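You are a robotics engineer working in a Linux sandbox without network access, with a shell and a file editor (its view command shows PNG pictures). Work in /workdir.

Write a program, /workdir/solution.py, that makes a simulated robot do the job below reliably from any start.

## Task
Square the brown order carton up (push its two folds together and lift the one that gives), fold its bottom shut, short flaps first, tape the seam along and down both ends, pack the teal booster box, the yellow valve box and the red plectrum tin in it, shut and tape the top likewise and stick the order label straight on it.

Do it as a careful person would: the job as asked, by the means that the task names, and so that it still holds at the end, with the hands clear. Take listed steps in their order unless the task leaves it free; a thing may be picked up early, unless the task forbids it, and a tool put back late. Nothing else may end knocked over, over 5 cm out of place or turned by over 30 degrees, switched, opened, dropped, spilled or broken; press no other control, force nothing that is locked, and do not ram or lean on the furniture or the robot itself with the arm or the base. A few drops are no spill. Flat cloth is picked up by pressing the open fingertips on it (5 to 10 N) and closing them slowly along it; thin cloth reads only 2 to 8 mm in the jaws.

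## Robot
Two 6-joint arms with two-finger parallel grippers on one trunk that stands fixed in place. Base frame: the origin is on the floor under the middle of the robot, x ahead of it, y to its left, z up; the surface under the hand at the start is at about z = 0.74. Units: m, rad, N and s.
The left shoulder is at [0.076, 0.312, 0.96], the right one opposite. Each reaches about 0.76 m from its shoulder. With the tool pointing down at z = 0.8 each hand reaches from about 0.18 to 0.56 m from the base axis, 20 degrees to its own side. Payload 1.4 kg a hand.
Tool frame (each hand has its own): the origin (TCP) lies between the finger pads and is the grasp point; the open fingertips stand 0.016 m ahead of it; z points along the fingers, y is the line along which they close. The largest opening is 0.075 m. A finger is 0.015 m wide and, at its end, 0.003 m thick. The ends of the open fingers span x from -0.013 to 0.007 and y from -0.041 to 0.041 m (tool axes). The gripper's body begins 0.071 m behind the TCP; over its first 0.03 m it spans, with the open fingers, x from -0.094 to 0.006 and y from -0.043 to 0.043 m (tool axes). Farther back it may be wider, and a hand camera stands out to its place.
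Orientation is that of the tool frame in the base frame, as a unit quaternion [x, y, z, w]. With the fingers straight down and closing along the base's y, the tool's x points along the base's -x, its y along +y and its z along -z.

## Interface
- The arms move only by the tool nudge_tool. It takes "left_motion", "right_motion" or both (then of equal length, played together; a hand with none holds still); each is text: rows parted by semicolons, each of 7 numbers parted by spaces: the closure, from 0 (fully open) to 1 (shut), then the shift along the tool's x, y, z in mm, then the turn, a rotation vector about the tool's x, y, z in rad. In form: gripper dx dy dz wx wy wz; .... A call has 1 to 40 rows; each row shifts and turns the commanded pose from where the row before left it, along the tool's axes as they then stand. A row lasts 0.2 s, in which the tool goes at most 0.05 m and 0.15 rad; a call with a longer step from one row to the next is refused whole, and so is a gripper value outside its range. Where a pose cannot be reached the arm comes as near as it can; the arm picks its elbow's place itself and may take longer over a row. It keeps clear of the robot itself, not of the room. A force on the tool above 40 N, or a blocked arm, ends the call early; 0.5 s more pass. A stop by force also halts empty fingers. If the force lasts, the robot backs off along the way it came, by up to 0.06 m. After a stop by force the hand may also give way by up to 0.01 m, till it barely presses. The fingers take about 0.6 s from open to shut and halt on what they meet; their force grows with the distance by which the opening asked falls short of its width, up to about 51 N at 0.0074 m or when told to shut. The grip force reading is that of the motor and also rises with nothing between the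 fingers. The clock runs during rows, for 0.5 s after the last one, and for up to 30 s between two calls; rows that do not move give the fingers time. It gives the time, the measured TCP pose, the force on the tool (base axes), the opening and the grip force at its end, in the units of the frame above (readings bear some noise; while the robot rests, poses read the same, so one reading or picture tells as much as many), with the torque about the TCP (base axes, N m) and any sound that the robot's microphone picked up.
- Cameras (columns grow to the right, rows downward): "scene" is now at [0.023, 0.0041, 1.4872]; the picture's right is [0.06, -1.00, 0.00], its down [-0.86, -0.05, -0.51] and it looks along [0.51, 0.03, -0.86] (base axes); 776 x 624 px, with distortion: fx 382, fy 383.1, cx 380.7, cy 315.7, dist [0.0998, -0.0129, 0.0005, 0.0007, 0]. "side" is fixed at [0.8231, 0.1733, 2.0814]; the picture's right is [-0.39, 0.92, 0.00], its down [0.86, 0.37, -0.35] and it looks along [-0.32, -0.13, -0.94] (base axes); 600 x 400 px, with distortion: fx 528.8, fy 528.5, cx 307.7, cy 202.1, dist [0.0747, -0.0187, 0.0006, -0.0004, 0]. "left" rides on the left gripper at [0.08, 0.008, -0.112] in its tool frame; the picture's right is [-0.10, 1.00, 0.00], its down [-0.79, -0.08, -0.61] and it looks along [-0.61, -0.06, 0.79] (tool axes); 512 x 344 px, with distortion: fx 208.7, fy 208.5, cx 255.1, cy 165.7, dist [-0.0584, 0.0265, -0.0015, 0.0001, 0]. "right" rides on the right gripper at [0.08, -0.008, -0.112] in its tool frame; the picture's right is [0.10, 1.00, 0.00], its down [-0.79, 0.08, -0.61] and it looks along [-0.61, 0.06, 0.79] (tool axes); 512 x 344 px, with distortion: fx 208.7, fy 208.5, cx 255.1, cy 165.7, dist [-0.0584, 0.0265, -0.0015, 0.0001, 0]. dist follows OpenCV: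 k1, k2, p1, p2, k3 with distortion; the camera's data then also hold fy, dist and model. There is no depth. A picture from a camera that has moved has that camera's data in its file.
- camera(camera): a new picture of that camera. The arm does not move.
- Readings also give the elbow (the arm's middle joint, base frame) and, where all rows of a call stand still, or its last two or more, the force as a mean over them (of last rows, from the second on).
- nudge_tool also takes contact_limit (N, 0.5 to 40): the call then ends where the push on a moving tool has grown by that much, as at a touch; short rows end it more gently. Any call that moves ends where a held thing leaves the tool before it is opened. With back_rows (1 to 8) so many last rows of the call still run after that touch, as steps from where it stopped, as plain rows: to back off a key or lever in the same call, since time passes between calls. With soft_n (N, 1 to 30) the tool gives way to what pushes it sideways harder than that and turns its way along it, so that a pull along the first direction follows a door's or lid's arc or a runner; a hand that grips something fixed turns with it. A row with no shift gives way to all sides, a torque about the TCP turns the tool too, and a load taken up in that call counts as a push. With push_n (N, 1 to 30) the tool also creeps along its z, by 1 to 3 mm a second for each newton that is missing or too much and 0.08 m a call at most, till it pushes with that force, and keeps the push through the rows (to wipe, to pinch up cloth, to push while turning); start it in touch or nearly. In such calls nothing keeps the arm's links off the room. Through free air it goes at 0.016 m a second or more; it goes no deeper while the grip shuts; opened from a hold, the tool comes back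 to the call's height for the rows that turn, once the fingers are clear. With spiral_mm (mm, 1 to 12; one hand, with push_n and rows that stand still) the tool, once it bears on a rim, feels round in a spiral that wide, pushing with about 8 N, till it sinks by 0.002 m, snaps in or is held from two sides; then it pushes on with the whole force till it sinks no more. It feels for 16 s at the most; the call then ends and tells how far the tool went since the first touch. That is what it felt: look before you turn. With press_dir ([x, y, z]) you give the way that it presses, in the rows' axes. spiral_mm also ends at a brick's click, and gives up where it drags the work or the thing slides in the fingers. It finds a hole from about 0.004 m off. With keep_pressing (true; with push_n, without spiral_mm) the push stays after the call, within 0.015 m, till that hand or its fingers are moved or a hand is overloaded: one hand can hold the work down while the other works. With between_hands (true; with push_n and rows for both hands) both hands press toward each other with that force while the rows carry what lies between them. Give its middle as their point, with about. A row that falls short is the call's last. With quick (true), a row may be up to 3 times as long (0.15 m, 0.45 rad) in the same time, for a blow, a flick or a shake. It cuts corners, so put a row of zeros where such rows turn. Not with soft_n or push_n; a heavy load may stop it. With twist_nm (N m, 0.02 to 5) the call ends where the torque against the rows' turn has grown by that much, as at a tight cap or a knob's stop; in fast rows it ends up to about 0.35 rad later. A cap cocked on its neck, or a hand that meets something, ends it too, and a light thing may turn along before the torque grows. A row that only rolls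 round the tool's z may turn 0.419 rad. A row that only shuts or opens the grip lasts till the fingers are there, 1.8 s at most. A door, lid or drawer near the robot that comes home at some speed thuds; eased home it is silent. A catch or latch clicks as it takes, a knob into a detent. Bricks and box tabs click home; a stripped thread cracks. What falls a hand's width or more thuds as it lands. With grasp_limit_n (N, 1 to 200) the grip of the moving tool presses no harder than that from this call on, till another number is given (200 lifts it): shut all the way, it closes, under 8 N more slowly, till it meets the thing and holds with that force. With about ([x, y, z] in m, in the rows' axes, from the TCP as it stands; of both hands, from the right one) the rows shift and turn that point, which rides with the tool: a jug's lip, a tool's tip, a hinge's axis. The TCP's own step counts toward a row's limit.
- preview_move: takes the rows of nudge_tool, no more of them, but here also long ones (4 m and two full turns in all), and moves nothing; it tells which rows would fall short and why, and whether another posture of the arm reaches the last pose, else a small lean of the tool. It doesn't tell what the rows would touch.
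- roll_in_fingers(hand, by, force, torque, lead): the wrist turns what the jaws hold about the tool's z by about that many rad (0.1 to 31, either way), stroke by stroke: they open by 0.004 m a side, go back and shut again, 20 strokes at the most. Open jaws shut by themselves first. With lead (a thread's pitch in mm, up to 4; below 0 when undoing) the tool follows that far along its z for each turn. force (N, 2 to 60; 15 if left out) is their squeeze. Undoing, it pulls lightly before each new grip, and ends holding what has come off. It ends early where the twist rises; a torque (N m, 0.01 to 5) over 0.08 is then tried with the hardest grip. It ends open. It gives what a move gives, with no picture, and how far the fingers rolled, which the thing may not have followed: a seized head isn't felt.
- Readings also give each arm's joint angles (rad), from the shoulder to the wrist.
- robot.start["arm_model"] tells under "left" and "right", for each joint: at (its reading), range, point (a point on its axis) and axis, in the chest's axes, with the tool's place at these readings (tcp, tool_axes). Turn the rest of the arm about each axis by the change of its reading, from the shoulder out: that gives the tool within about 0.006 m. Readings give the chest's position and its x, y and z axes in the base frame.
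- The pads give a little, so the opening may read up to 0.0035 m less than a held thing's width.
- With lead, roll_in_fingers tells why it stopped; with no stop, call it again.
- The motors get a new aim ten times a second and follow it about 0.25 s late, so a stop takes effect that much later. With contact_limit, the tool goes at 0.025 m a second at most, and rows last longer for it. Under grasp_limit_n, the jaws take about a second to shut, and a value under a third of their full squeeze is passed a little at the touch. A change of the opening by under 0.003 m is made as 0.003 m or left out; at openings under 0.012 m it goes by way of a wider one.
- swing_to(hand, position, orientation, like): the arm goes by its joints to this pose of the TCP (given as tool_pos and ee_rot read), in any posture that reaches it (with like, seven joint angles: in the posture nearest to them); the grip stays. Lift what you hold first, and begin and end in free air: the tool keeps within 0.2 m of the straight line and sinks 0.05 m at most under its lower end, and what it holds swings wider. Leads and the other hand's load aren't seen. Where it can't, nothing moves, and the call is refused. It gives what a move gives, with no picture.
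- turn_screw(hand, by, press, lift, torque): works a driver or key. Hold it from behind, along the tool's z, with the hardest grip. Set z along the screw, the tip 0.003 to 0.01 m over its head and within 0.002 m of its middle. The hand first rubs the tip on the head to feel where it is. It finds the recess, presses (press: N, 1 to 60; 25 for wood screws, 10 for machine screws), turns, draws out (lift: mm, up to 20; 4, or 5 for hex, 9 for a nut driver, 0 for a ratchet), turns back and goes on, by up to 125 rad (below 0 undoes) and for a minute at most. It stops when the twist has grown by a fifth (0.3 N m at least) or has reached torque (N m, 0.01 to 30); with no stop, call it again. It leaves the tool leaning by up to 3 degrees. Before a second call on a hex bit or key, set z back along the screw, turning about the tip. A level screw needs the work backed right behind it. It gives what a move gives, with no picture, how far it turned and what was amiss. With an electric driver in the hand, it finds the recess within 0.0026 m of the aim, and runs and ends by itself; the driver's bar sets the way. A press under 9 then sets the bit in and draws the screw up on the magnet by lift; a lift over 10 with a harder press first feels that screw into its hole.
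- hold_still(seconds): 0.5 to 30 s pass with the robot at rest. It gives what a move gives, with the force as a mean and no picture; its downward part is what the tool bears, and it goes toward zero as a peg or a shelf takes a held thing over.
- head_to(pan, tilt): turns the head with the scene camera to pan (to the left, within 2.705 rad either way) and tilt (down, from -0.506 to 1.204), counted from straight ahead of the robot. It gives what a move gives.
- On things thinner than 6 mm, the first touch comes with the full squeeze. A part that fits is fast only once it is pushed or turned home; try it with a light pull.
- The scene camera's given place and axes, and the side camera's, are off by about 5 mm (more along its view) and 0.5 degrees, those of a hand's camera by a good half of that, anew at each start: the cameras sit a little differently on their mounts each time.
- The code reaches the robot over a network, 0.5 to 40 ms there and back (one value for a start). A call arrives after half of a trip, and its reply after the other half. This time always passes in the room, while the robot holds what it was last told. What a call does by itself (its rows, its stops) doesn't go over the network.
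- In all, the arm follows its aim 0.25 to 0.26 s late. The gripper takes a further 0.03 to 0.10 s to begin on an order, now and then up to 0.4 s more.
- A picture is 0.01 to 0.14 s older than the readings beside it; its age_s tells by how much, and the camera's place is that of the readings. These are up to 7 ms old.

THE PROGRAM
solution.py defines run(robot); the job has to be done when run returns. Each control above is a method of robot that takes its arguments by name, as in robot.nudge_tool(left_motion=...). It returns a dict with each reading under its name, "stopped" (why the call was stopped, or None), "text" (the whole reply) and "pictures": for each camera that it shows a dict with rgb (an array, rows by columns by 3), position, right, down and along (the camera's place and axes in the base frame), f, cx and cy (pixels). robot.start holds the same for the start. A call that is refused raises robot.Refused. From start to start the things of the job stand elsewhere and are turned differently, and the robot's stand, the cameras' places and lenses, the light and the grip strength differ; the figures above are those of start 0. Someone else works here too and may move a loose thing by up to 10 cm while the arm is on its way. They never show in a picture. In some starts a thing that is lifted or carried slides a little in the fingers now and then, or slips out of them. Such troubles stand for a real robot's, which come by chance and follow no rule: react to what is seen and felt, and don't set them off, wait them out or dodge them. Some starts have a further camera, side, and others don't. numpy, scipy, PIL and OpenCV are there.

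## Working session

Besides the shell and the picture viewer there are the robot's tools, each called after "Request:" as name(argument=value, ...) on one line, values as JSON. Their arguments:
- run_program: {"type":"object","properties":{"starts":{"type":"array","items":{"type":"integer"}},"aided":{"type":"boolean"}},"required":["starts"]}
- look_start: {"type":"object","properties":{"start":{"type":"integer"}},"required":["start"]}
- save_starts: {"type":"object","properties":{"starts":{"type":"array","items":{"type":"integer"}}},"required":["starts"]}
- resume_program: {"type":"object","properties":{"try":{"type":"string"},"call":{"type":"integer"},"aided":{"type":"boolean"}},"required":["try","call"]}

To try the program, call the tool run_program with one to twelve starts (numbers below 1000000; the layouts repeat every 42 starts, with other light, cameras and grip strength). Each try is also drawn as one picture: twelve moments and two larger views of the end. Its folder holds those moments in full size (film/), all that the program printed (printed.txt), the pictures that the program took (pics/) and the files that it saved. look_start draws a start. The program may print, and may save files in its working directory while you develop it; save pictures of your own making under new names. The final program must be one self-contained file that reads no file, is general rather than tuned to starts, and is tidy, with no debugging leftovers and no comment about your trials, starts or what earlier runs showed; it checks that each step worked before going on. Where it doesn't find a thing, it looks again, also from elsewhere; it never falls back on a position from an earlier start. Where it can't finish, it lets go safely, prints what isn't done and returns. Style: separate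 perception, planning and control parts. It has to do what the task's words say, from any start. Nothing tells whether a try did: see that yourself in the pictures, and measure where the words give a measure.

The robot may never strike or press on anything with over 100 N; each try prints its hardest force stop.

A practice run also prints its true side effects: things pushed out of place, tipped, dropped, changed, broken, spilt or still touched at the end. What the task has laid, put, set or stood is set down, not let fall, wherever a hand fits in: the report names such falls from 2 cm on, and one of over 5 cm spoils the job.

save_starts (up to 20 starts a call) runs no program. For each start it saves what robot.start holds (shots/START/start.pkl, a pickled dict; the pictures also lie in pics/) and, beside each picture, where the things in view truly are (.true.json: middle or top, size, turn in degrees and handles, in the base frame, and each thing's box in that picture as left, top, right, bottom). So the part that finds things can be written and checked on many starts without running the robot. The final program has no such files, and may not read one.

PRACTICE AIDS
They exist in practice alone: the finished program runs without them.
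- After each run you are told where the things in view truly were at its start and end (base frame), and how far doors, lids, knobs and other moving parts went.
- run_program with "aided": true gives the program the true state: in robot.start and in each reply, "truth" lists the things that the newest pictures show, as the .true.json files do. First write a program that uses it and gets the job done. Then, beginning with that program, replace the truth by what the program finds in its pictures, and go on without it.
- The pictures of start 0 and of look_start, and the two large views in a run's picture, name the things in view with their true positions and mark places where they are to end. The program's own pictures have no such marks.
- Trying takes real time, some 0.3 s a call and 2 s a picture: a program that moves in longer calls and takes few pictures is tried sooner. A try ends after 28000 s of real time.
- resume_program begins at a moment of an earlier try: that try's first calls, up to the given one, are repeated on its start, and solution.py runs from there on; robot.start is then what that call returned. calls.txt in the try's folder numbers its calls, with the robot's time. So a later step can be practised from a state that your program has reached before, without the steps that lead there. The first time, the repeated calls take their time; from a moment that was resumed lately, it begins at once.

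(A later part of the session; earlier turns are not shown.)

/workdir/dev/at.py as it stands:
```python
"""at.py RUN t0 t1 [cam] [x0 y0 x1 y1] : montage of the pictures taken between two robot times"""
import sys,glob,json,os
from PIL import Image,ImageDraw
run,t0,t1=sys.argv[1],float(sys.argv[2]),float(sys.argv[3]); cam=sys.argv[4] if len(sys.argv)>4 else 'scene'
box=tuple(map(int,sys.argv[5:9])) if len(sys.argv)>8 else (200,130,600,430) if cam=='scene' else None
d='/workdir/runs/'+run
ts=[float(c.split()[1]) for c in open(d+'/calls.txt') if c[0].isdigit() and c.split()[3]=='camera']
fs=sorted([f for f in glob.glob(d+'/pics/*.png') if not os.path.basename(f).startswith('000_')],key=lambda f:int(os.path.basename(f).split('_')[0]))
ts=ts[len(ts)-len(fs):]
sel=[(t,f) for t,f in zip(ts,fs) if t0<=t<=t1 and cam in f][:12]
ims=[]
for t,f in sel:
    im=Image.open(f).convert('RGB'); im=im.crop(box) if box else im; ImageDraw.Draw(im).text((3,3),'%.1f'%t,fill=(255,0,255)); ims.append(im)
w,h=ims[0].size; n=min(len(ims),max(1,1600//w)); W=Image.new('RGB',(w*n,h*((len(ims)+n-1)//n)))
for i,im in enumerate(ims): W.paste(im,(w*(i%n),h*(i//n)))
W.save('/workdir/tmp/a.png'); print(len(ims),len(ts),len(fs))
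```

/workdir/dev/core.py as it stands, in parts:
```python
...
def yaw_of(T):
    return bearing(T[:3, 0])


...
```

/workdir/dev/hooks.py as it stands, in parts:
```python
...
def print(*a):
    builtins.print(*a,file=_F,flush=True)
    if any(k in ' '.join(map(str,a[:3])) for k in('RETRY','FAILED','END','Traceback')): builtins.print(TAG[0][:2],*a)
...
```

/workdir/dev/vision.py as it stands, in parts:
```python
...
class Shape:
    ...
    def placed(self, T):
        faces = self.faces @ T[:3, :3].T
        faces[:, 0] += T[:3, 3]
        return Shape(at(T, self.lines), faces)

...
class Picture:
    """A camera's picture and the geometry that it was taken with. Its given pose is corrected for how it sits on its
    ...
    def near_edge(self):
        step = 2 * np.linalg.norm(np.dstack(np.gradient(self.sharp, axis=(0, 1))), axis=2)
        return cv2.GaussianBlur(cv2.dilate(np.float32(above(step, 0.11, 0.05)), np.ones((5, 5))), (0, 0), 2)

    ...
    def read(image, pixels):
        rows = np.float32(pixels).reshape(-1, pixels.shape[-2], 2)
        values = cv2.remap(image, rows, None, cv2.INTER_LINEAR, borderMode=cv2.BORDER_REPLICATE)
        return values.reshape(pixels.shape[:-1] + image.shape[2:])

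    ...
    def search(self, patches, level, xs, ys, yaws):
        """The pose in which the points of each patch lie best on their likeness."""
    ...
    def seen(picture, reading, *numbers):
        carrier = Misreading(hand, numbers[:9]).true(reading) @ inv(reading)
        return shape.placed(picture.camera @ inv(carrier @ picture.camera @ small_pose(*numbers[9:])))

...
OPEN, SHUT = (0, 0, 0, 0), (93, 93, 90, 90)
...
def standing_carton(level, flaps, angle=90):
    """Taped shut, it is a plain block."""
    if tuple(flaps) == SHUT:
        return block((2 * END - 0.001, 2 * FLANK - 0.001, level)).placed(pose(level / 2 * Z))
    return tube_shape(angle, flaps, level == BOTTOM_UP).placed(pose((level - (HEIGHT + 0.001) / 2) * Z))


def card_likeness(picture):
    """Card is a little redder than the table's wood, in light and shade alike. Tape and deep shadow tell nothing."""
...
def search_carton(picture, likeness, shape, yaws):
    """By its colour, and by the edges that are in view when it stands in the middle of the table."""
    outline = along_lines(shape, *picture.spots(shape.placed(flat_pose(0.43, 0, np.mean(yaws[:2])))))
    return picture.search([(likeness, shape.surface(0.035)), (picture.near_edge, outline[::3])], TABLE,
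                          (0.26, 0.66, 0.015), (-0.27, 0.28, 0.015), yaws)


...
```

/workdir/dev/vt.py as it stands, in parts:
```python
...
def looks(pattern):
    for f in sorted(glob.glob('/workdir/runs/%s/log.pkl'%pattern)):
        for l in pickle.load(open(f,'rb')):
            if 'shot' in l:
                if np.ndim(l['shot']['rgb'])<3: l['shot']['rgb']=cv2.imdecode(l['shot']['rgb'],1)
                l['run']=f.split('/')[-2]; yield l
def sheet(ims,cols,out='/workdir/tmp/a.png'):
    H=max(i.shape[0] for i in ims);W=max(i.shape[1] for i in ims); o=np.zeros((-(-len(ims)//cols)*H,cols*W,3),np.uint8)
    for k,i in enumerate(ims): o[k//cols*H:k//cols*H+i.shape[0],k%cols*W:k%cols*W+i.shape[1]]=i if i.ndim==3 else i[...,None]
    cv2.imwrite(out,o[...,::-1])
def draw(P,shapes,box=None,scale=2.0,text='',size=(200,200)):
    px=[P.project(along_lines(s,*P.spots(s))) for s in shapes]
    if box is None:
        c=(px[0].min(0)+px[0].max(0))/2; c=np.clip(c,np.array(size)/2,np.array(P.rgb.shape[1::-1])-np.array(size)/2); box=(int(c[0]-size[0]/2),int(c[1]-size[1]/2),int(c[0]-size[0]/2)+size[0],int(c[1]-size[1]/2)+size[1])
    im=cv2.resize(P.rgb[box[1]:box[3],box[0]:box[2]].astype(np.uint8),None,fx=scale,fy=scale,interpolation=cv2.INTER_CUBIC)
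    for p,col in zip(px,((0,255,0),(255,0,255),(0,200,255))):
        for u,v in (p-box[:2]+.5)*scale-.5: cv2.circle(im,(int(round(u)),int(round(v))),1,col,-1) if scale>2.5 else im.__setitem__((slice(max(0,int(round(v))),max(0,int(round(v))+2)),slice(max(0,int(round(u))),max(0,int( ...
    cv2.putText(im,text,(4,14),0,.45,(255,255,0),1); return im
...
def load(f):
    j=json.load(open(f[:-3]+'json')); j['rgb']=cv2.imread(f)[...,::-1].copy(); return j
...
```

View /workdir/tmp/a.png

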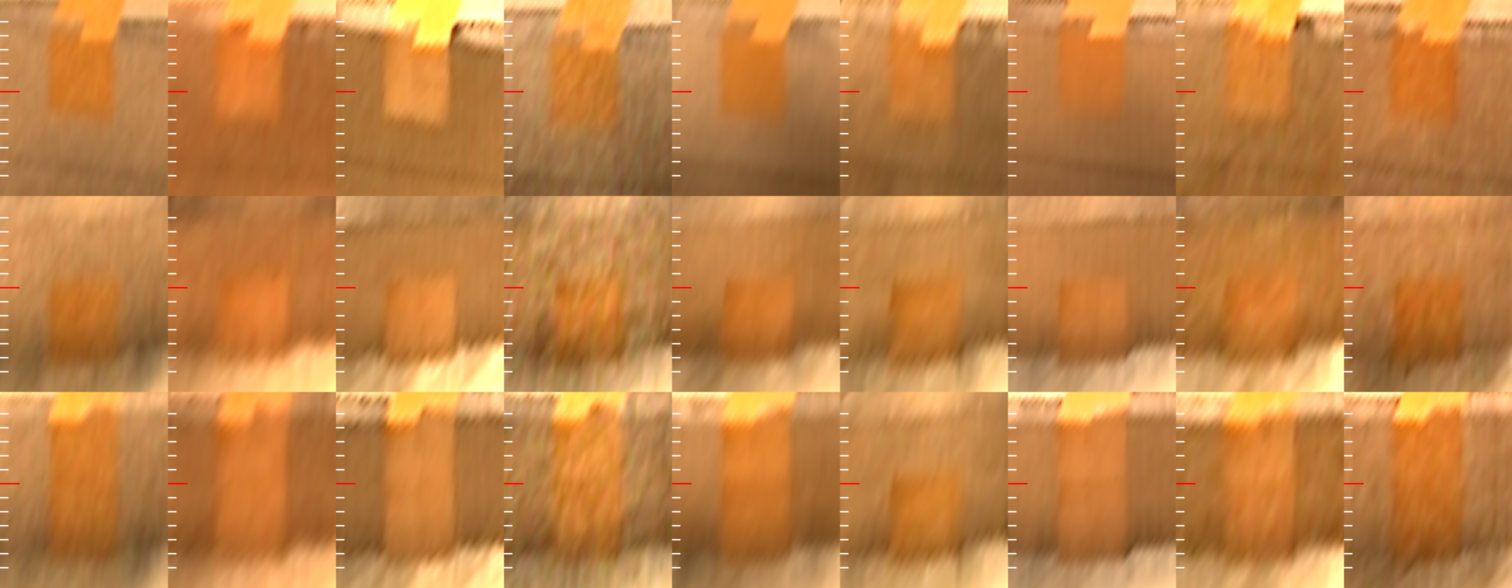

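```bash
cd /workdir; for s in 1 2 3 5 7 8 20 28 31; do grep -B2 -A2 "^   0.126 -0.014" runs/083_start$s/detail.txt | grep -v "^--" | sed 's/ L \[.*\]//; s/F \[/F[/' | awk '{ $3=""; printf "%s |", $0} NR%5==0{print ""}' | sed 's/  */ /g;s/0\.126//g;s/0\.012//g' | sed "s/^/$s:/" | cut -c1-250; done
```

```text
1:0.110  [109 0 10] 50 F[-1.1 -1.1 -4.9] |0.115  [124 3 -9] 48 F[-1.8 -1.8 -2.4] | -0.014 [120 1 -17] 54 F[-4.6 -0.9 -0.2] | -0.035 [120 1 -38] 54 F[-5.9 -1.1 -0.5] rip | -0.060 [120 0 -63] 55 F[-6.2 -1.2 -0.9] rip |
1:0.110  [108 -2 10] 50 F[-1. -0.9 -4.8] |0.115  [125 5 -10] 48 F[-2.2 -2.5 -2.2] | -0.014 [121 -3 -19] 54 F[-3. 0.9 1.1] | -0.035 [119 0 -38] 55 F[-4.3 0.3 0.7] rip | -0.045 [120 0 -48] 55 F[-5. -0.1 0.1] |
2:0.110  [110 -1 10] 50 F[-0.8 -1.4 -4.1] |0.115  [125 3 -8] 48 F[-1.5 -1.8 -1.8] | -0.014 [120 -1 -18] 54 F[-3. 0.5 1.5] | -0.035 [120 -1 -37] 54 F[-4.3 0.4 0.9] rip | -0.060 [120 -1 -61] 54 F[-4.6 0.1 0.3] rip |
2:0.110  [108 -1 11] 50 F[ 0.1 -0.4 -3.6] |0.115  [124 7 -10] 48 F[-1.6 -1.9 -2.1] | -0.014 [121 1 -18] 55 F[-3.5 -0.6 1.1] | -0.035 [120 -1 -38] 55 F[-4.4 -0. 0.6] rip | -0.045 [120 -1 -46] 55 F[-4.7 -0.2 0.1] rip |
3:0.115  [111 -1 10] 50 F[ 1.1 1.1 -3.2] rip |0.120  [127 6 -10] 48 F[-0.3 -0.4 -1.1] | -0.014 [120 0 -17] 54 F[-3.5 0.2 0.9] | -0.035 [119 -1 -36] 54 F[-4.7 0.3 -0. ] rip | -0.060 [120 -1 -61] 54 F[-5. 0.1 -0.4] rip |
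3:0.110  [107 -2 10] 50 F[ 0.9 1. -3.2] |0.115  [125 1 -6] 48 F[-0.9 -0.3 -2. ] | -0.014 [122 1 -20] 54 F[-3.9 0.4 0.2] | -0.035 [121 0 -37] 55 F[-5.3 -0. -0.5] rip | -0.045 [121 -1 -45] 55 F[-5.3 0.1 -0.8] rip |
5:0.115  [110 0 10] 50 F[ 1.9 2. -2.1] rip |0.120  [127 3 -6] 48 F[-0.2 0.1 -1.4] | -0.014 [121 0 -17] 54 F[-2.9 0.8 1.6] | -0.035 [120 0 -35] 54 F[-4.1 0.6 1. ] rip | -0.060 [121 -1 -61] 54 F[-4.3 0.7 0.6] rip |
5:0.110  [107 -1 11] 50 F[ 0.9 0.8 -2.8] |0.115  [124 1 -3] 48 F[-1. -0.5 -2.2] | -0.014 [122 0 -20] 54 F[-2.8 1.2 1.7] | -0.035 [122 -1 -36] 54 F[-4.5 0.7 0.6] rip | -0.045 [122 -1 -45] 54 F[-4.5 1. 0.4] rip |
7:0.115  [111 -2 10] 50 F[ 0.9 0.8 -3.1] |0.120  [127 4 -11] 48 F[-0.2 -0.5 -0.3] | -0.014 [120 -1 -16] 54 F[-3.3 0.1 0.9] | -0.035 [120 0 -35] 55 F[-4.5 -0.4 0.5] rip | -0.060 [120 0 -59] 54 F[-4.9 -0.6 0.1] rip |
7:0.110  [118 -3 4] 48 F[-1.5 -1.5 -3.4] |0.115  [127 5 -11] 47 F[-0.8 -1. -0.5] | -0.014 [119 0 -17] 54 F[-3. 0.3 1.4] | -0.035 [119 0 -35] 55 F[-4.5 -0. 0.5] rip | -0.045 [119 1 -44] 55 F[-5. -0.4 -0.1] rip |
8:0.145  [115 15 11] 50 F[ 0.5 -3.5 -1.8] |0.150  [116 17 11] 50 F[ 0.9 -3.5 -1.2] | -0.014 [87 10 12] 61 F[-2. -1.3 -3.3] | -0.035 [73 17 10] 65 F[-2.6 -1.5 -5.9] rip |RETRY 454.6 tape gun is stuck |
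8:0.115  [109 -1 10] 51 F[ 0.1 0.4 -5.4] |0.120  [129 -2 -8] 48 F[-1.2 -0.2 -3. ] | -0.014 [120 3 -26] 54 F[-3.6 0.3 0.8] | -0.035 [120 1 -45] 55 F[-5.1 -0.2 -0.2] rip | -0.060 [119 1 -69] 55 F[-5.6 -0.4 -0.8] |
8:0.115  [110 0 11] 51 F[-0.3 -0.4 -5.2] |0.120  [129 4 -13] 48 F[-1.6 -1.4 -2.2] | -0.014 [119 2 -24] 55 F[-4. 0.1 -0.1] | -0.035 [119 2 -45] 55 F[-5.4 -0.2 -0.5] rip | -0.045 [119 1 -54] 55 F[-5.5 -0.5 -0.6] snap, rip |
8:0.120  [115 0 11] 51 F[-0.1 0.1 -5.2] |0.125  [133 7 -13] 48 F[-1.4 -1. -2.2] | -0.014 [120 2 -26] 55 F[-4. 0.2 -0.1] | -0.035 [119 1 -43] 55 F[-5.5 -0.5 -0.5] rip | -0.045 [119 1 -53] 55 F[-5.7 -0.8 -0.9] snap, rip |
20:0.115  [111 0 10] 50 F[ 0.6 0.5 -3.5] |0.120  [126 6 -11] 48 F[-0.6 -0.7 -1.2] | -0.014 [119 -1 -18] 54 F[-3.4 0.4 0.8] | -0.035 [119 -1 -37] 54 F[-4.6 -0.1 0.4] rip | -0.060 [120 -1 -61] 54 F[-4.8 -0. 0. ] rip |
20:0.110  [107 0 11] 50 F[ 0.4 0.3 -3.7] |0.115  [124 3 -5] 47 F[-1.4 -1.1 -2.4] | -0.014 [122 3 -21] 54 F[-3.7 -0.2 1.2] | -0.035 [121 0 -40] 54 F[-5.3 -0.3 -0. ] rip | -0.045 [121 -1 -48] 54 F[-5.6 -0.5 -0.6] |
28:0.110  [110 -1 10] 50 F[-0.5 -0.9 -4.2] |0.115  [126 5 -10] 48 F[-2. -2.5 -2.5] | -0.014 [120 1 -18] 55 F[-3.9 -0.7 0.4] | -0.035 [120 0 -36] 55 F[-5.2 -0.9 -0.1] rip | -0.060 [121 0 -61] 55 F[-5.7 -1.1 -0.7] rip |
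28:0.110  [107 0 11] 51 F[-0.4 -0.5 -5. ] |0.115  [125 -2 -1] 48 F[-2.1 -1.7 -4.3] | -0.014 [122 4 -21] 55 F[-4.2 -0.6 -0. ] | -0.035 [122 2 -39] 55 F[-5.9 -1.2 -1. ] rip | -0.045 [122 1 -49] 55 F[-6.1 -1.5 -1.2] |
31:0.115  [112 -2 10] 50 F[ 0.5 0.3 -3.4] rip |0.120  [129 4 -11] 48 F[-0.9 -1. -1.8] | -0.014 [121 1 -20] 54 F[-3.7 0. 0.8] | -0.035 [120 -1 -38] 54 F[-4.8 0. 0.4] rip | -0.060 [120 -1 -62] 54 F[-4.9 0. 0.2] rip |
31:0.120  [113 -1 10] 51 F[ 1.3 1. -3.2] |0.125  [131 4 -11] 48 F[-0.4 -0.6 -1.3] | -0.014 [120 0 -21] 54 F[-3.2 0.4 1.4] | -0.035 [119 -1 -39] 54 F[-4.4 0.5 0.7] rip | -0.045 [119 0 -50] 55 F[-4.4 0.4 0.6] |
```

```bash
cd /workdir; awk '/^6:/{f=1} f{print}' runs/083_start10/detail.txt | cut -c1-170 | grep -v "^   \[" | head -60; awk '/^7:/{f=1} /^8:/{f=0} f{print}' runs/083_start17/detail.txt | cut -c1-170
```

```text
6:turning the carton over 577.2 real 1041
   > overturning_carton 577.2 [ 452 -103] -35 0 0.7570529299544144 [0.56 0.59] [0.26 0.3 ] 32.758 0.757 5.661 0.46
   play -0.0013 0.0045
   > overturning_carton 622.2 [427 -86] -31 2 0.8045331372707005 [0.06 0.29] [0.25 0.25] 44.349 0.805 17.511 0.591
   > carton 622.2 [428 -85] -32 3 3 6 0 err [5 0] -0.6 90  sup 0.84
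7:packing the teal booster box 622.2 real 1170
   > item 622.2 [561 136 765] -87 err [-7 -1  0] 1 0.771
   packing [ 0.38 -0.06] 0.0 4 (np.int64(1), np.int64(-3), np.int64(15)) 8.3653
  ! reach left -0.156 [0.932 1.058 0.244 1.34  1.774 0.366] t 622.2
   > carton_has_moved 640.4 False 0.02 3.528 2.098 0.524 10.541 0.886
  ! reach left -0.156 [0.975 1.098 0.244 1.315 1.778 0.372] t 640.4
   turned 646.7 [0.394, -0.145, 0.812] -179.0 93 fb=90 lb=92 lw=88 rb=92 miss [-1 -2  2] [ 0 -3  6] F [ 1 -1  0] [ 1  0 -2]
  ! reach left -0.213 [1.009 1.078 0.244 1.521 2.008 0.942] t 647.7
  ! reach left -0.171 [1.001 1.072 0.244 1.526 2.03  1.068] t 650.2
   > carton 657.4 [393 -73] 3 0 3 3 0 err [1 0] 0.7 90  sup 0.75
  ! reach left -0.377 [0.998 1.097 0.244 1.519 2.018 0.98 ] t 657.4
   > carton_has_moved 668.4 True 0.054 14.383 13.896 0.897 -3.937 0.289
   RETRY 668.4 the carton was moved
  ! reach left -0.256 [1.024 1.097 0.244 1.474 2.11  1.041] t 668.4
   > carton 680.5 [ 380 -123] 16 0 3 3 0 err [3 1] -0.1 90 fb=90 rb=92 sup 0.83
   packing [ 0.38 -0.06] 0.0 4 (np.int64(1), np.int64(-3), np.int64(15)) 8.1862
   > carton 680.5 [ 381 -124] 16 0 3 0 0 err [2 0] 0.1 90 fb=90 rb=92 sup 0.83
  ! reach left -0.845 [1.041 1.141 0.244 1.616 2.077 1.286] t 680.5
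   > carton_has_moved 695.8 True 0.016 0.595 14.01 0.952 -5.229 0.231
   RETRY 695.8 the carton was moved
  ! reach left -0.69 [1.063 1.145 0.244 1.577 2.179 1.336] t 695.8
   > carton 707.5 [ 330 -132] 35 24 0 3 0 err [4 1] 0.0 90 fb=90 rb=92 rt=25 sup 0.84
   packing [ 0.38 -0.06] 0.0 4 (np.int64(1), np.int64(-3), np.int64(15)) 8.7475
  ! reach left -0.951 [1.081 1.149 0.244 1.82  2.09  1.715] t 707.5
   > carton_has_moved 722.6 False 0.081 5.64 2.732 0.537 -6.709 0.234
  ! reach left -0.909 [1.081 1.169 0.244 1.8   2.09  1.715] t 722.6
  ! reach left -0.726 [1.081 1.271 0.244 1.698 2.09  1.715] t 724.5
   RETRY 725.8 the hand missed the flap
  ! reach left -0.622 [1.109 1.277 0.244 1.674 2.194 1.741] t 725.8
  ! reach left -0.255 [1.289 1.238 0.244 1.791 3.083 2.194] t 728.9
  ! reach left -0.156 [1.247 1.211 0.244 1.666 3.043 2.023] t 731.7
   > carton 737.8 [ 291 -161] 25 -3 3 0 0 err [18  9] -3.0 94 fb=90 rb=91 rt=20 sup 0.58
   > item 737.8 [561 135 765] -87 err [-7 -2  0] 1 0.799
   packing [ 0.38 -0.06] 0.0 4 (np.int64(1), np.int64(-3), np.int64(15)) 9.2413
  ! reach left -0.952 [1.186 1.149 0.244 1.779 2.094 1.633] t 737.8
   > carton_has_moved 758.3 False 0.078 30.561 -3.295 0.283 -8.02 0.232
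  ! reach left -0.909 [1.186 1.169 0.244 1.76  2.094 1.633] t 758.3
  ! reach left -0.727 [1.186 1.271 0.244 1.658 2.094 1.633] t 760.2
   RETRY 761.5 the hand missed the flap
  ! reach left -0.615 [1.213 1.277 0.244 1.632 2.197 1.663] t 761.5
  ! reach left -0.29 [1.38  1.233 0.244 1.826 3.071 2.156] t 764.5
  ! reach left -0.156 [1.336 1.209 0.244 1.691 3.039 2.014] t 767.1
   > carton 773.5 [ 303 -241] -1 72 99 54 33 err [  4 -39] -3.4 91 fb=90 lb=91 lw=88 rb=91 rt=18 sup 0.61
   packing [ 0.38 -0.06] 0.0 4 (np.int64(1), np.int64(-3), np.int64(15)) 10.4987
   > carton 773.5 [ 302 -202] 0 -6 -3 0 3 err [5 0] -2.4 91 fb=90 lb=91 lw=88 rb=91 rt=18 sup 0.59
  ! reach left -0.956 [1.243 1.152 0.244 1.559 2.063 1.189] t 773.5
   > carton_has_moved 798.4 False 0.134 8.585 13.505 0.55 8.681 0.65
  ! reach left -0.914 [1.243 1.171 0.244 1.539 2.063 1.189] t 798.4
  PV 798.4 left hand would fall short: row 8 (row 8: the arm would meet the robot's body; short by 0.01 m and 0.017 rad; another posture of t
  ! 800.5 stopped in row 7 (left hand): the arm was blocked (forearm on something outside); the commanded pose is now the measured one
   RETRY 800.5 stopped in row 7 (left hand): the arm was blocked (forearm on something outside); the commanded pose is now the measured one
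   lost aim left (np.float64(0.023152359498023304), np.float64(2.7783888287503564))
   > carton FAILED the carton is not to be seen []
   RETRY 810.4 the carton is not to be seen
FAILED 7:packing the teal booster box the carton is not to be seen
7:packing the teal booster box 578.0 real 1154
   > carton 578.0 [391  32] -27 0 3 0 0 err [3 1] -0.5 90  sup 0.83
   > item 578.0 [245 320 765] -94 err [1 2 0] 0 0.917
   packing [0.391 0.032] -27.4622 0 (np.int64(1), np.int64(0), np.int64(0)) 0.0
   > carton 578.0 [435  53] -26 78 24 30 48 err [-28  39] 0.6 90  sup 0.72
   > carton_has_moved 605.7 False 0.026 4.333 6.963 0.549 14.811 0.652
   RETRY 608.9 the hand missed the flap
   > carton 617.2 [446  37] -27 93 93 90 90 err [-44  33] -0.6 90  sup 0.64
   packing [0.4  0.04] -20.0 0 (np.int64(1), np.int64(0), np.int64(0)) 0.781
   > carton 617.2 [387  28] -26 0 3 3 0 err [ 4 -1] 0.1 90  sup 0.81
   > carton_has_moved 627.8 False 0.031 4.317 3.116 0.584 13.941 0.807
   turned 634.3 [0.375, -0.037, 0.792] 159.0 90 fb=90 lb=90 lw=88 rb=91 miss [ 0 -1  4] [ 2 -1 -3] F [ 1  0 -1] [-1  0  1]
   > carton 641.1 [431  24] -20 102 24 51 0 err [-31   0] 1.1 90  sup 0.68
   > carton_has_moved 647.8 False 0.045 2.125 7.676 0.594 9.197 0.618
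   turned 656.2 [0.32, -0.01, 0.794] 160.0 90 bb=90 fb=90 lb=90 lw=88 miss [ 3 -2  3] [ 2 -1 -5] F [-1  0  0] [-1  0  2]
   > carton 663.1 [344  64] -20 3 0 3 0 err [4 1] -0.5 90  sup 0.81
   > carton_has_moved 670.2 False 0.029 5.073 4.793 0.662 16.863 0.87
   turned 678.5 [0.346, -0.02, 0.793] 159.0 90 fb=90 lb=90 lw=88 rb=91 miss [ 1 -1  4] [ 1 -1 -6] F [ 2 -1 -3] [-1  0  3]
   > carton 685.4 [421  33] -22 84 99 0 0 err [-50   1] -0.8 90  sup 0.65
   > item 685.4 [245 319 765] -94 err [1 1 0] 0 0.909
   packing [0.421 0.033] -21.8133 0 (np.int64(1), np.int64(0), np.int64(0)) 0.0023
   > item_at_hand 699.0 [244 318 765] -94 err [0 0 0] 0 0.927
   teal booster box width 0.0546 tilt 0 (np.int64(1), np.int64(0), np.int64(0)) [0.    0.    0.001]
   > carton_has_moved 710.0 False 0.055 10.005 9.341 0.499 20.943 0.613
   down 715.1 [0.369, -0.031, 0.811] 161.0 90 bb=90 fb=90 lb=90 lt=-8 lw=88 rb=90 miss [ 5 -5 24] [ 2 -1 -6] F [ 2  1 -9] [-1  1  4]
   > item_is_inside 717.8 True 0.433
      teal booster box [ 3. 44. 27.] 2 3 [0.744, 0.791]
```

```bash
cd /workdir; python3 dev/at.py 083_start10 640 720 scene 130 100 560 420
```

```text
11 104 104
```

View /workdir/tmp/a.png

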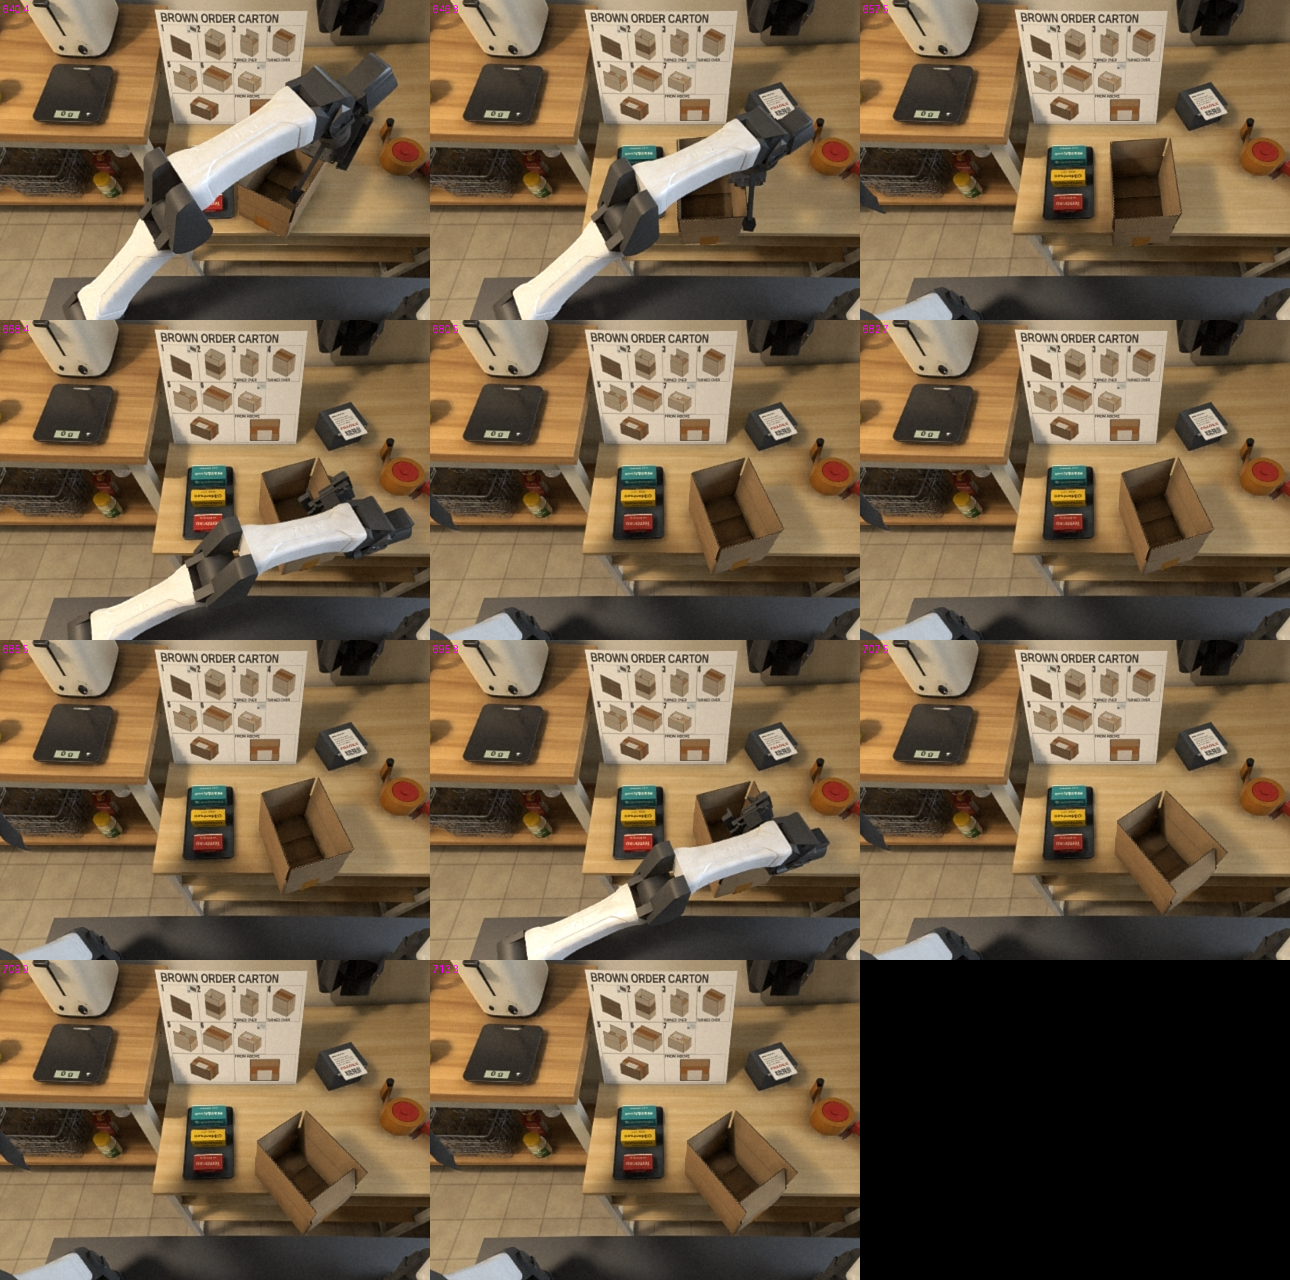

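```bash
cd /workdir; sed -n 136,179p dev/vision.py; sed -n 284,398p dev/vision.py
```

```text
    def judge(self, shape):
        """How well the picture bears out the visible edges: summed over their length, and as a mean from 0 to 1.
        Edges that fall together count once."""
        index, part = self.spots(shape)
        if not len(index):
            return 0.0, 0.0
        offsets = np.arange(-2.5, 2.6, FINE)
        pixels, _, clear = self.edges_across(shape, index, part, offsets)
        support, weight = (clear * np.exp(-offsets ** 2 / 3)).max(1), 1 / np.exp(-cdist(pixels, pixels, 'sqeuclidean') / 8).sum(1)
        return weight @ (support - 0.4), np.average(support, weights=weight)

    def pulls(self, shapes, offsets, likeness):
        """For places on the first shape's edges: how far off the other shapes' are, and the picture's edges there."""
        index, part = self.spots(shapes[0])
        check(len(index) > 8, 'the thing is out of view')
        pixels, normal, clear = self.edges_across(shapes[0], index, part, offsets, likeness)
        moved = self.project(np.array([along_lines(shape, index, part) for shape in shapes[1:]]))
        return ((moved - pixels) * normal).sum(2).T, clear

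    def fit(self, shape_of, start, spread, windows=(3, 2, 1.2, 0.8), likeness=None):
        return fit_edges([(self, shape_of, likeness)], start, spread, windows)

    def share(self, likeness, points):
        """The mean likeness at those of the points that are in view."""
        free = self.sample(self.free, points)
        check(free.mean() > 0.2, 'the thing is out of view')
        return np.average(self.sample(likeness, points), weights=free)

    def search(self, patches, level, xs, ys, yaws):
        """The pose in which the points of each patch lie best on their likeness."""
        patches = [(likeness * self.free, points) for likeness, points in patches]
        grids = [np.arange(*grid) for grid in (xs, ys, yaws)]
        for shrink in (3, 9, None):
            places = level_grid(*grids[:2], level).reshape(-1, 3)
            scores = np.array([sum(self.sample(likeness, places[:, None] + points @ turn(Z, deg).T).mean(1)
                                   for likeness, points in patches) for deg in grids[2]])
            row, column = np.unravel_index(scores.argmax(), scores.shape)
            found = (*places[column, :2], grids[2][row])
            if not shrink:
                return flat_pose(*found, level)
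            grids = [value + np.arange(-4, 5) * grid[2] / shrink for value, grid in zip(found, (xs, ys, yaws))]

    def adjust(self, shape, T, spread, likeness=None, windows=(4, 2.5, 1.5, 1, 0.7)):
        """The pose near this one at which the shape's edges lie on the picture's. The spread is in m and degrees."""


def tube_shape(angle, upper=(0, 0, 0, 0), lower=True):
    """The carton standing round its middle. The upper flaps' angles: left and right end, left and right flank."""
    across = WIDTH / 2 * heading(angle)
    inner = np.array([-LENGTH / 2 * X + across, -LENGTH / 2 * X - across, LENGTH / 2 * X - across, LENGTH / 2 * X + across])
    shape = Shape()
    for (start, end), folded, long in zip(loop(inner), np.take(upper, (0, 3, 1, 2)), (0, 1, 0, 1)):
        along = unit(end - start)
        out, half = np.cross(along, Z), (HEIGHT + 0.001) / 2 - BOARD * (1 - long)
        start, side = start + BOARD * out, end - start
        wall = panel(start - half * Z, side, 2 * half * Z)
        up = cos(folded) * Z - sin(folded) * out
        hinge = start + half * Z + BOARD / 2 * (np.cross(along, up) - out) + SLOT * along
        flap = panel(hinge, side - 2 * SLOT * along, (FLAP + 0.0015 * long) * up)
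        foot = panel(start - half * Z + SLOT * along, side - 2 * SLOT * along, -(FLAP + 0.0015 * long) * Z)
        shape += Shape(flap.lines[int(folded < 25):], flap.faces) + Shape(wall.lines[[3] if lower else [0, 3]], wall.faces)
        shape += Shape(foot.lines[1:], foot.faces) if lower else Shape()
    return shape


SLOT = 0.002


def lying_tube(angle):
    return tube_shape(angle).placed(pose(BOARD * Z + WIDTH / 2 * (cos(angle) * X + sin(angle) * Z), turn(X, 90)))


OPEN, SHUT = (0, 0, 0, 0), (93, 93, 90, 90)
STAGES = (OPEN, (93, 93, 0, 0), (93, 93, 0, 54), (93, 93, 54, 54), SHUT)
ON_END = block((BOTTOM_UP, 2 * FLANK - 0.001, 2 * END - 0.001)).placed(pose(END * Z))


def standing_carton(level, flaps, angle=90):
    """Taped shut, it is a plain block."""
    if tuple(flaps) == SHUT:
        return block((2 * END - 0.001, 2 * FLANK - 0.001, level)).placed(pose(level / 2 * Z))
    return tube_shape(angle, flaps, level == BOTTOM_UP).placed(pose((level - (HEIGHT + 0.001) / 2) * Z))


def card_likeness(picture):
    """Card is a little redder than the table's wood, in light and shade alike. Tape and deep shadow tell nothing."""
    light, red, yellow = picture.soft.transpose(2, 0, 1)
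    table = picture.sample(picture.soft, level_grid(np.arange(0.38, 0.8, 0.01), np.arange(-0.5, 0.3, 0.01), TABLE)).reshape(-1, 3)
    table = table[table[:, 2] > 0.7 * np.median(table[:, 2])]
    tint = red - 0.5 * yellow - np.percentile(table[:, 1] - 0.5 * table[:, 2], 30)
    likeness = np.minimum(above(tint, 0.03, 0.02), above(yellow, 0.55 * np.median(table[:, 2]), 0.04))
    likeness[(red > np.median(table[:, 1]) + 0.25) | (light < np.median(table[:, 0]) - 1.5)] = 0
    return likeness


Sighting = collections.namedtuple('Sighting', 'pose shape angles evidence support')


def fit_carton(picture, shape_of, T, angle, doubt):
    """The shape depends on the angle between the walls."""
    x, y, yaw, angle = picture.fit(lambda x, y, yaw, angle: shape_of(angle).placed(flat_pose(x, y, yaw)),
                                   (*T[:2, 3], yaw_of(T), angle), (0.01, 0.01, 4, doubt))
    T, shape = flat_pose(x, y, yaw), shape_of(angle)
    return Sighting(T, shape, angle, *picture.judge(shape.placed(T)))


def best_sighting(sightings):
    return max(sightings, key=lambda sighting: sighting.evidence)


def search_carton(picture, likeness, shape, yaws):
    """By its colour, and by the edges that are in view when it stands in the middle of the table."""
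    outline = along_lines(shape, *picture.spots(shape.placed(flat_pose(0.43, 0, np.mean(yaws[:2])))))
    return picture.search([(likeness, shape.surface(0.035)), (picture.near_edge, outline[::3])], TABLE,
                          (0.26, 0.66, 0.015), (-0.27, 0.28, 0.015), yaws)


def find_tube(picture, yaws):
    """The carton flat or lying as a tube, with the angle that it is opened to."""
    likeness = card_likeness(picture)
    return best_sighting(fit_carton(picture, lying_tube, search_carton(picture, likeness, lying_tube(angle), yaws), angle, doubt)
                         for angle, doubt in [(2, 0.5), *[(deg, 5) for deg in (15, 30, 45, 60)], *[(deg, 2.5) for deg in (72, 80, 87, 94, 101)]])


def find_carton(picture, level, yaws, stages=STAGES):
    """The standing carton, with the angles of its upper flaps."""
    likeness, found = card_likeness(picture), []

    def fit(flaps, T):
        return fit_carton(picture, functools.partial(standing_carton, level, flaps), T, 90, 2)._replace(angles=flaps)

    for flaps in stages:
        found.append(fit(np.array(flaps), search_carton(picture, likeness, standing_carton(level, flaps), yaws)))
    best = best_sighting(found)
    for _ in range(2 * (len(stages) > 1 and tuple(best.angles) != SHUT)):
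        flaps = best.angles
        for k in (3, 2, 1, 0):
            options = [np.where(np.arange(4) == k, angle, flaps) for angle in range(-9, 110 if k < 2 else 91, 3)]
            flaps = max(options, key=lambda option: picture.judge(standing_carton(level, option).placed(best.pose))[0]
                        - 3 * (abs(option[k] - flaps[k]) > 12))
        best = fit(flaps, best.pose)
    return best


def find_carton_on_end(picture, yaws):
    """Half turned over, with its taped bottom towards the robot (1) or away from it (-1)."""
    found = fit_carton(picture, lambda _: ON_END, search_carton(picture, card_likeness(picture), ON_END, yaws), 90, 1)
    taped = taped_part(picture, found.pose, [(along - BOTTOM_UP / 2, 2 * END) for along in (0.01, 0.02, 0.03)], 0.15) > 0.5
    return found._replace(angles=1 if taped else -1)


def along_the_seam(level):
    return [(along, level + BOARD / 2) for along in np.arange(-0.1, 0.101, 0.01)]


def taped_part(picture, C, places, contrast):
    """Of these places (along the carton, height) on its middle line. Tape is yellower than the card beside it."""
    yellow = picture.sample(picture.soft[..., 2], at(C, [[(x, aside, z) for aside in (-0.055, -0.007, 0.007, 0.055)] for x, z in places]))
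    note(np.percentile(yellow[:, 1:3].min(1) - yellow[:, [0, 3]].min(1), [10, 50]).round(2))
```

```bash
cd /workdir; grep -H "> carton [0-9]" runs/083_*/detail.txt | python3 -c "
import sys,re
n=0
for l in sys.stdin:
    m=re.search(r'err \[\s*(-?\d+)\s+(-?\d+)\] (-?[\d.]+)',l)
    if m:
        n+=1
        if max(abs(int(m[1])),abs(int(m[2])))>8 or abs(float(m[3]))>2.5: print(l.replace('runs/083_','').replace('/detail.txt','')[:130].rstrip())
print(n)"; awk '/^10:/{f=1} f{print}' runs/083_start17/detail.txt | cut -c1-150 | head -42
```

```text
start1:   > carton 281.0 [419 -47] -95 0 0 0 -6 err [-3  9] -0.5 90  sup 0.8
start1:   > carton 281.0 [419 -47] -94 0 0 0 -6 err [-3  9] -0.4 90  sup 0.8
start10:   > carton 737.8 [ 291 -161] 25 -3 3 0 0 err [18  9] -3.0 94 fb=90 rb=91 rt=20 sup 0.58
start10:   > carton 773.5 [ 303 -241] -1 72 99 54 33 err [  4 -39] -3.4 91 fb=90 lb=91 lw=88 rb=91 rt=18 sup 0.61
start17:   > carton 578.0 [435  54] -26 90 84 54 51 err [-28  39] 0.5 90  sup 0.68
start17:   > carton 578.0 [435  53] -26 78 24 30 48 err [-28  39] 0.6 90  sup 0.72
start17:   > carton 617.2 [446  37] -27 93 93 90 90 err [-44  33] -0.6 90  sup 0.64
start17:   > carton 641.1 [431  24] -20 102 24 51 0 err [-31   0] 1.1 90  sup 0.68
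start17:   > carton 685.4 [421  33] -22 84 99 0 0 err [-50   1] -0.8 90  sup 0.65
start17:   > carton 1036.4 [457  52] -17 93 93 90 90 err [ 0 32] -0.1 90  sup 0.62
start17:   > carton 1054.9 [458  51] -17 78 81 27 -6 err [-2 31] 0.5 90  sup 0.72
254
10:folding the short flaps of the top 826.3 real 1607
   > carton 826.3 [402  32] -20 3 0 0 -3 err [4 1] -0.2 90  sup 0.79
   > carton_has_moved 833.3 False 0.033 10.312 3.323 0.529 20.868 0.906
   turned 844.3 [0.319, 0.015, 0.794] 86.0 90 fb=90 lb=90 lw=88 rb=90 miss [4 1 3] [ 2 -1 -7] F [ 0 -3 -4] [-1  1  4]
   > carton 850.8 [396  13] -95 0 -3 3 0 err [5 0] -0.6 90  sup 0.81
   started 863.0 [0.319, 0.015, 0.792] 86.0 90 bb=90 lb=90 lt=23 lw=88 rb=90 rt=20 miss [ 3  4 -2] [ 5 -1  2] F [ 0 -4 -2] [ 0  4 -3]
   deep 866.3 [0.319, 0.015, 0.792] 86.0 90 bb=90 lb=90 lt=129 lw=88 rb=90 rt=132 miss [-3 -2  6] [5 0 7] F [ 2  4 -8] [ 0 -4 -8]
   > carton 884.7 [396  12] -94 81 84 3 0 err [3 0] -0.4 90 lw=88 rt=79 sup 0.79
   turned 903.5 [0.379, -0.059, 0.792] 148.0 90 fb=90 lb=90 lt=77 lw=88 rb=90 rt=79 miss [2 1 4] [-1  1 -1] F [ 1 -2 -4] [0 0 0]
   > carton 910.6 [416   7] -32 78 81 3 0 err [ 4 -1] 0.1 90 rt=79 sup 0.83
11:folding the long flaps of the top 910.6 real 1745
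   > carton_has_moved 921.9 False 0.016 8.732 11.698 0.503 45.87 0.782
   play -0.0013 0.0067
   8 929.9 L [-55  61  -5] [-3  2  0] [ 1 -6 -3] R [-21 -66  57] [ 4 -1  2] [ 0 14 -3]
   18 931.0 L [-55  66  -5] [-3  6  0] [ 1 -7 -3] R [-12 -55  56] [13 -2  1] [ 0 16 -5]
   30 932.4 L [-56  71  -5] [-4 11  0] [ 1 -8 -3] R [ -6 -43  44] [19 -7 -7] [-1 15 -6]
   42 933.6 L [-57  79  -5] [-5 19  0] [ 2 -9 -3] R [ -7 -46  12] [ 18 -23 -31] [-3  9 -4]
   RETRY 936.9 a long flap is stuck
   > carton 945.8 [438  24] -20 75 81 3 6 err [ 1 -1] -0.1 90  sup 0.85
   play -0.0016 0.0053
   8 962.2 L [-53  59  -3] [-1 -1  1] [ 1 -5 -3] R [-22 -64  55] [3 1 1] [ 0  7 -1]
   18 963.4 L [-53  59  -3] [-1 -2  1] [ 1 -6 -3] R [-22 -59  54] [ 3 -2  0] [ 1 13 -4]
   30 964.6 L [-53  65  -4] [-1  4  1] [ 1 -7 -3] R [-11 -52  46] [14 -6 -5] [ 0 14 -6]
   42 965.9 L [-55  70  -4] [-3 10  0] [ 1 -8 -3] R [ -5 -55  13] [ 20 -25 -30] [-2 14 -6]
   RETRY 969.2 a long flap is stuck
   > carton 978.0 [458  43] -8 78 96 6 6 err [1 1] 0.3 90  sup 0.83
   play -0.0004 0.0006
   > carton 1004.0 [424   1] -30 78 81 6 6 err [1 0] 0.3 90 ft=5 sup 0.87
   > carton_has_moved 1012.4 False 0.017 15.672 6.658 0.463 49.696 0.822
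   play 0.0 0.0057
   8 1020.4 L [-52  58  -4] [0 0 0] [ 1 -6 -3] R [-21 -63  56] [4 2 1] [ 0  8 -1]
   18 1021.5 L [-52  60  -4] [0 1 0] [ 1 -7 -3] R [-19 -57  54] [ 6 -2  0] [ 1 15 -5]
   30 1022.7 L [-53  67  -5] [-1  8  0] [ 1 -8 -3] R [ -8 -48  46] [17 -6 -5] [-1 17 -6]
   42 1024.1 L [-54  75  -5] [-2 16  0] [ 1 -9 -3] R [ -9 -51  10] [ 16 -25 -33] [-2 12 -5]
   RETRY 1027.6 a long flap is stuck
   > carton 1036.4 [457  52] -17 93 93 90 90 err [ 0 32] -0.1 90  sup 0.62
   > carton_has_moved 1045.6 True 0.032 0.5 25.28 0.726 14.441 0.576
   RETRY 1045.6 the carton was moved
   > carton 1054.9 [458  51] -17 78 81 27 -6 err [-2 31] 0.5 90  sup 0.72
   > carton_has_moved 1063.4 False 0.021 13.899 7.301 0.46 32.003 0.676
   play -0.0008 0.0004
   > carton 1080.8 [422   1] -34 78 81 6 6 err [0 0] 0.1 90 ft=6 sup 0.84
```

```bash
cd /workdir; cat > tmp/t6.py <<'E'
exec(open('/workdir/dev/vt.py').read())
ims=[]
for l in looks('083_start17'):
    if l['what']=='carton' and l['t'] in (617.2,685.4,1036.4) and len(ims)<6 and l['t'] not in [0]:
        if ims and l['t']==last: continue
        last=l['t']
        P=Picture(l['shot'],l['mount']); lk=card_likeness(P); level,yaw=l['args']
        fl=OPEN if l['t']<1000 else (93,93,0,0)
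        T=search_carton(P,lk,standing_carton(level,fl),(yaw-32,yaw+33,8)); print(l['t'],T[:2,3],yaw_of(T),l['truth']['C']['centre'])
        box=(270,200,490,420)
        ims.append(draw(P,[standing_carton(level,fl).placed(T)],box))
        ims.append(cv2.resize(np.uint8(127+127*lk[box[1]:box[3],box[0]:box[2]]),None,fx=2,fy=2))
sheet(ims[::2]+ims[1::2],3)
E
python3 tmp/t6.py
```

```text
617.2 [0.413 0.047] -14.001726125586046 [0.357, -0.042, 0.792]
685.4 [0.382 0.08 ] -28.0 [0.346, -0.02, 0.792]
1036.4 [0.453 0.042] -0.41287604153855545 [0.425, -0.052, 0.793]
```

View /workdir/tmp/a.png

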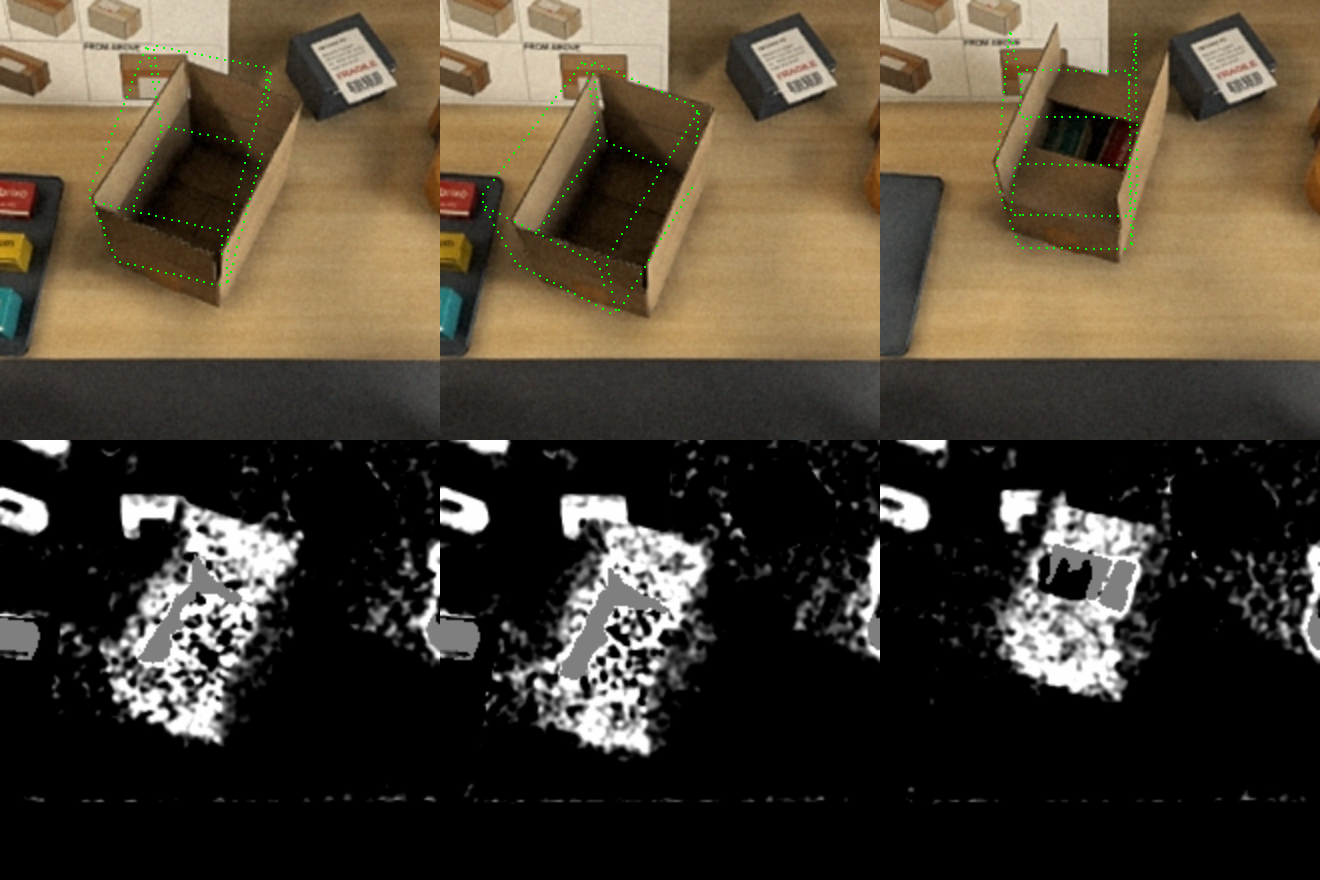

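```bash
cd /workdir; cat > tmp/mkset.py <<'E'
exec(open('/workdir/dev/vt.py').read())
import hashlib
S=[]; seen=set()
for l in looks('08[23]*'):
    if l['what']=='carton' and l['cam']=='scene' and 'C' in l['truth'] and abs(l['truth']['C']['tilt']-90)<3:
        k=(l['run'],l['t'])
        if k in seen: continue
        seen.add(k); d={k:l[k] for k in('run','t','tag','args','mount','truth','known','state','misread')}
        d['shot']=dict(l['shot'],rgb=cv2.imencode('.png',l['shot']['rgb'])[1]); S.append(d)
pickle.dump(S,open('/workdir/tmp/set.pkl','wb')); print(len(S))
E
python3 tmp/mkset.py; cat > tmp/t7.py <<'E'
exec(open('/workdir/dev/vt.py').read())
S=pickle.load(open('/workdir/tmp/set.pkl','rb'))
ims=[]; seen=set()
for l in S:
    if l['tag'][:2]=='7:' and l['run'] not in seen and l['run'][:3]=='083':
        seen.add(l['run']); l['shot']['rgb']=cv2.imdecode(l['shot']['rgb'],1); P=Picture(l['shot'],l['mount'])
        step = 2 * np.linalg.norm(np.dstack(np.gradient(P.sharp, axis=(0, 1))), axis=2)
        print(l['run'],np.percentile(step[200:420,270:490],[25,50,75,90]))
        ims.append(np.uint8(127+127*P.near_edge[200:420,270:490]))
sheet(ims,6)
E
python3 tmp/t7.py
```

```text
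Traceback (most recent call last):
  File "/workdir/tmp/mkset.py", line 4, in <module>
    for l in looks('08[23]*'):
             ~~~~~^^^^^^^^^^^
  File "<string>", line 11, in looks
EOFError: Ran out of input
Traceback (most recent call last):
  File "/workdir/tmp/t7.py", line 2, in <module>
    S=pickle.load(open('/workdir/tmp/set.pkl','rb'))
                  ~~~~^^^^^^^^^^^^^^^^^^^^^^^^^^^^^
FileNotFoundError: [Errno 2] No such file or directory: '/workdir/tmp/set.pkl'
```

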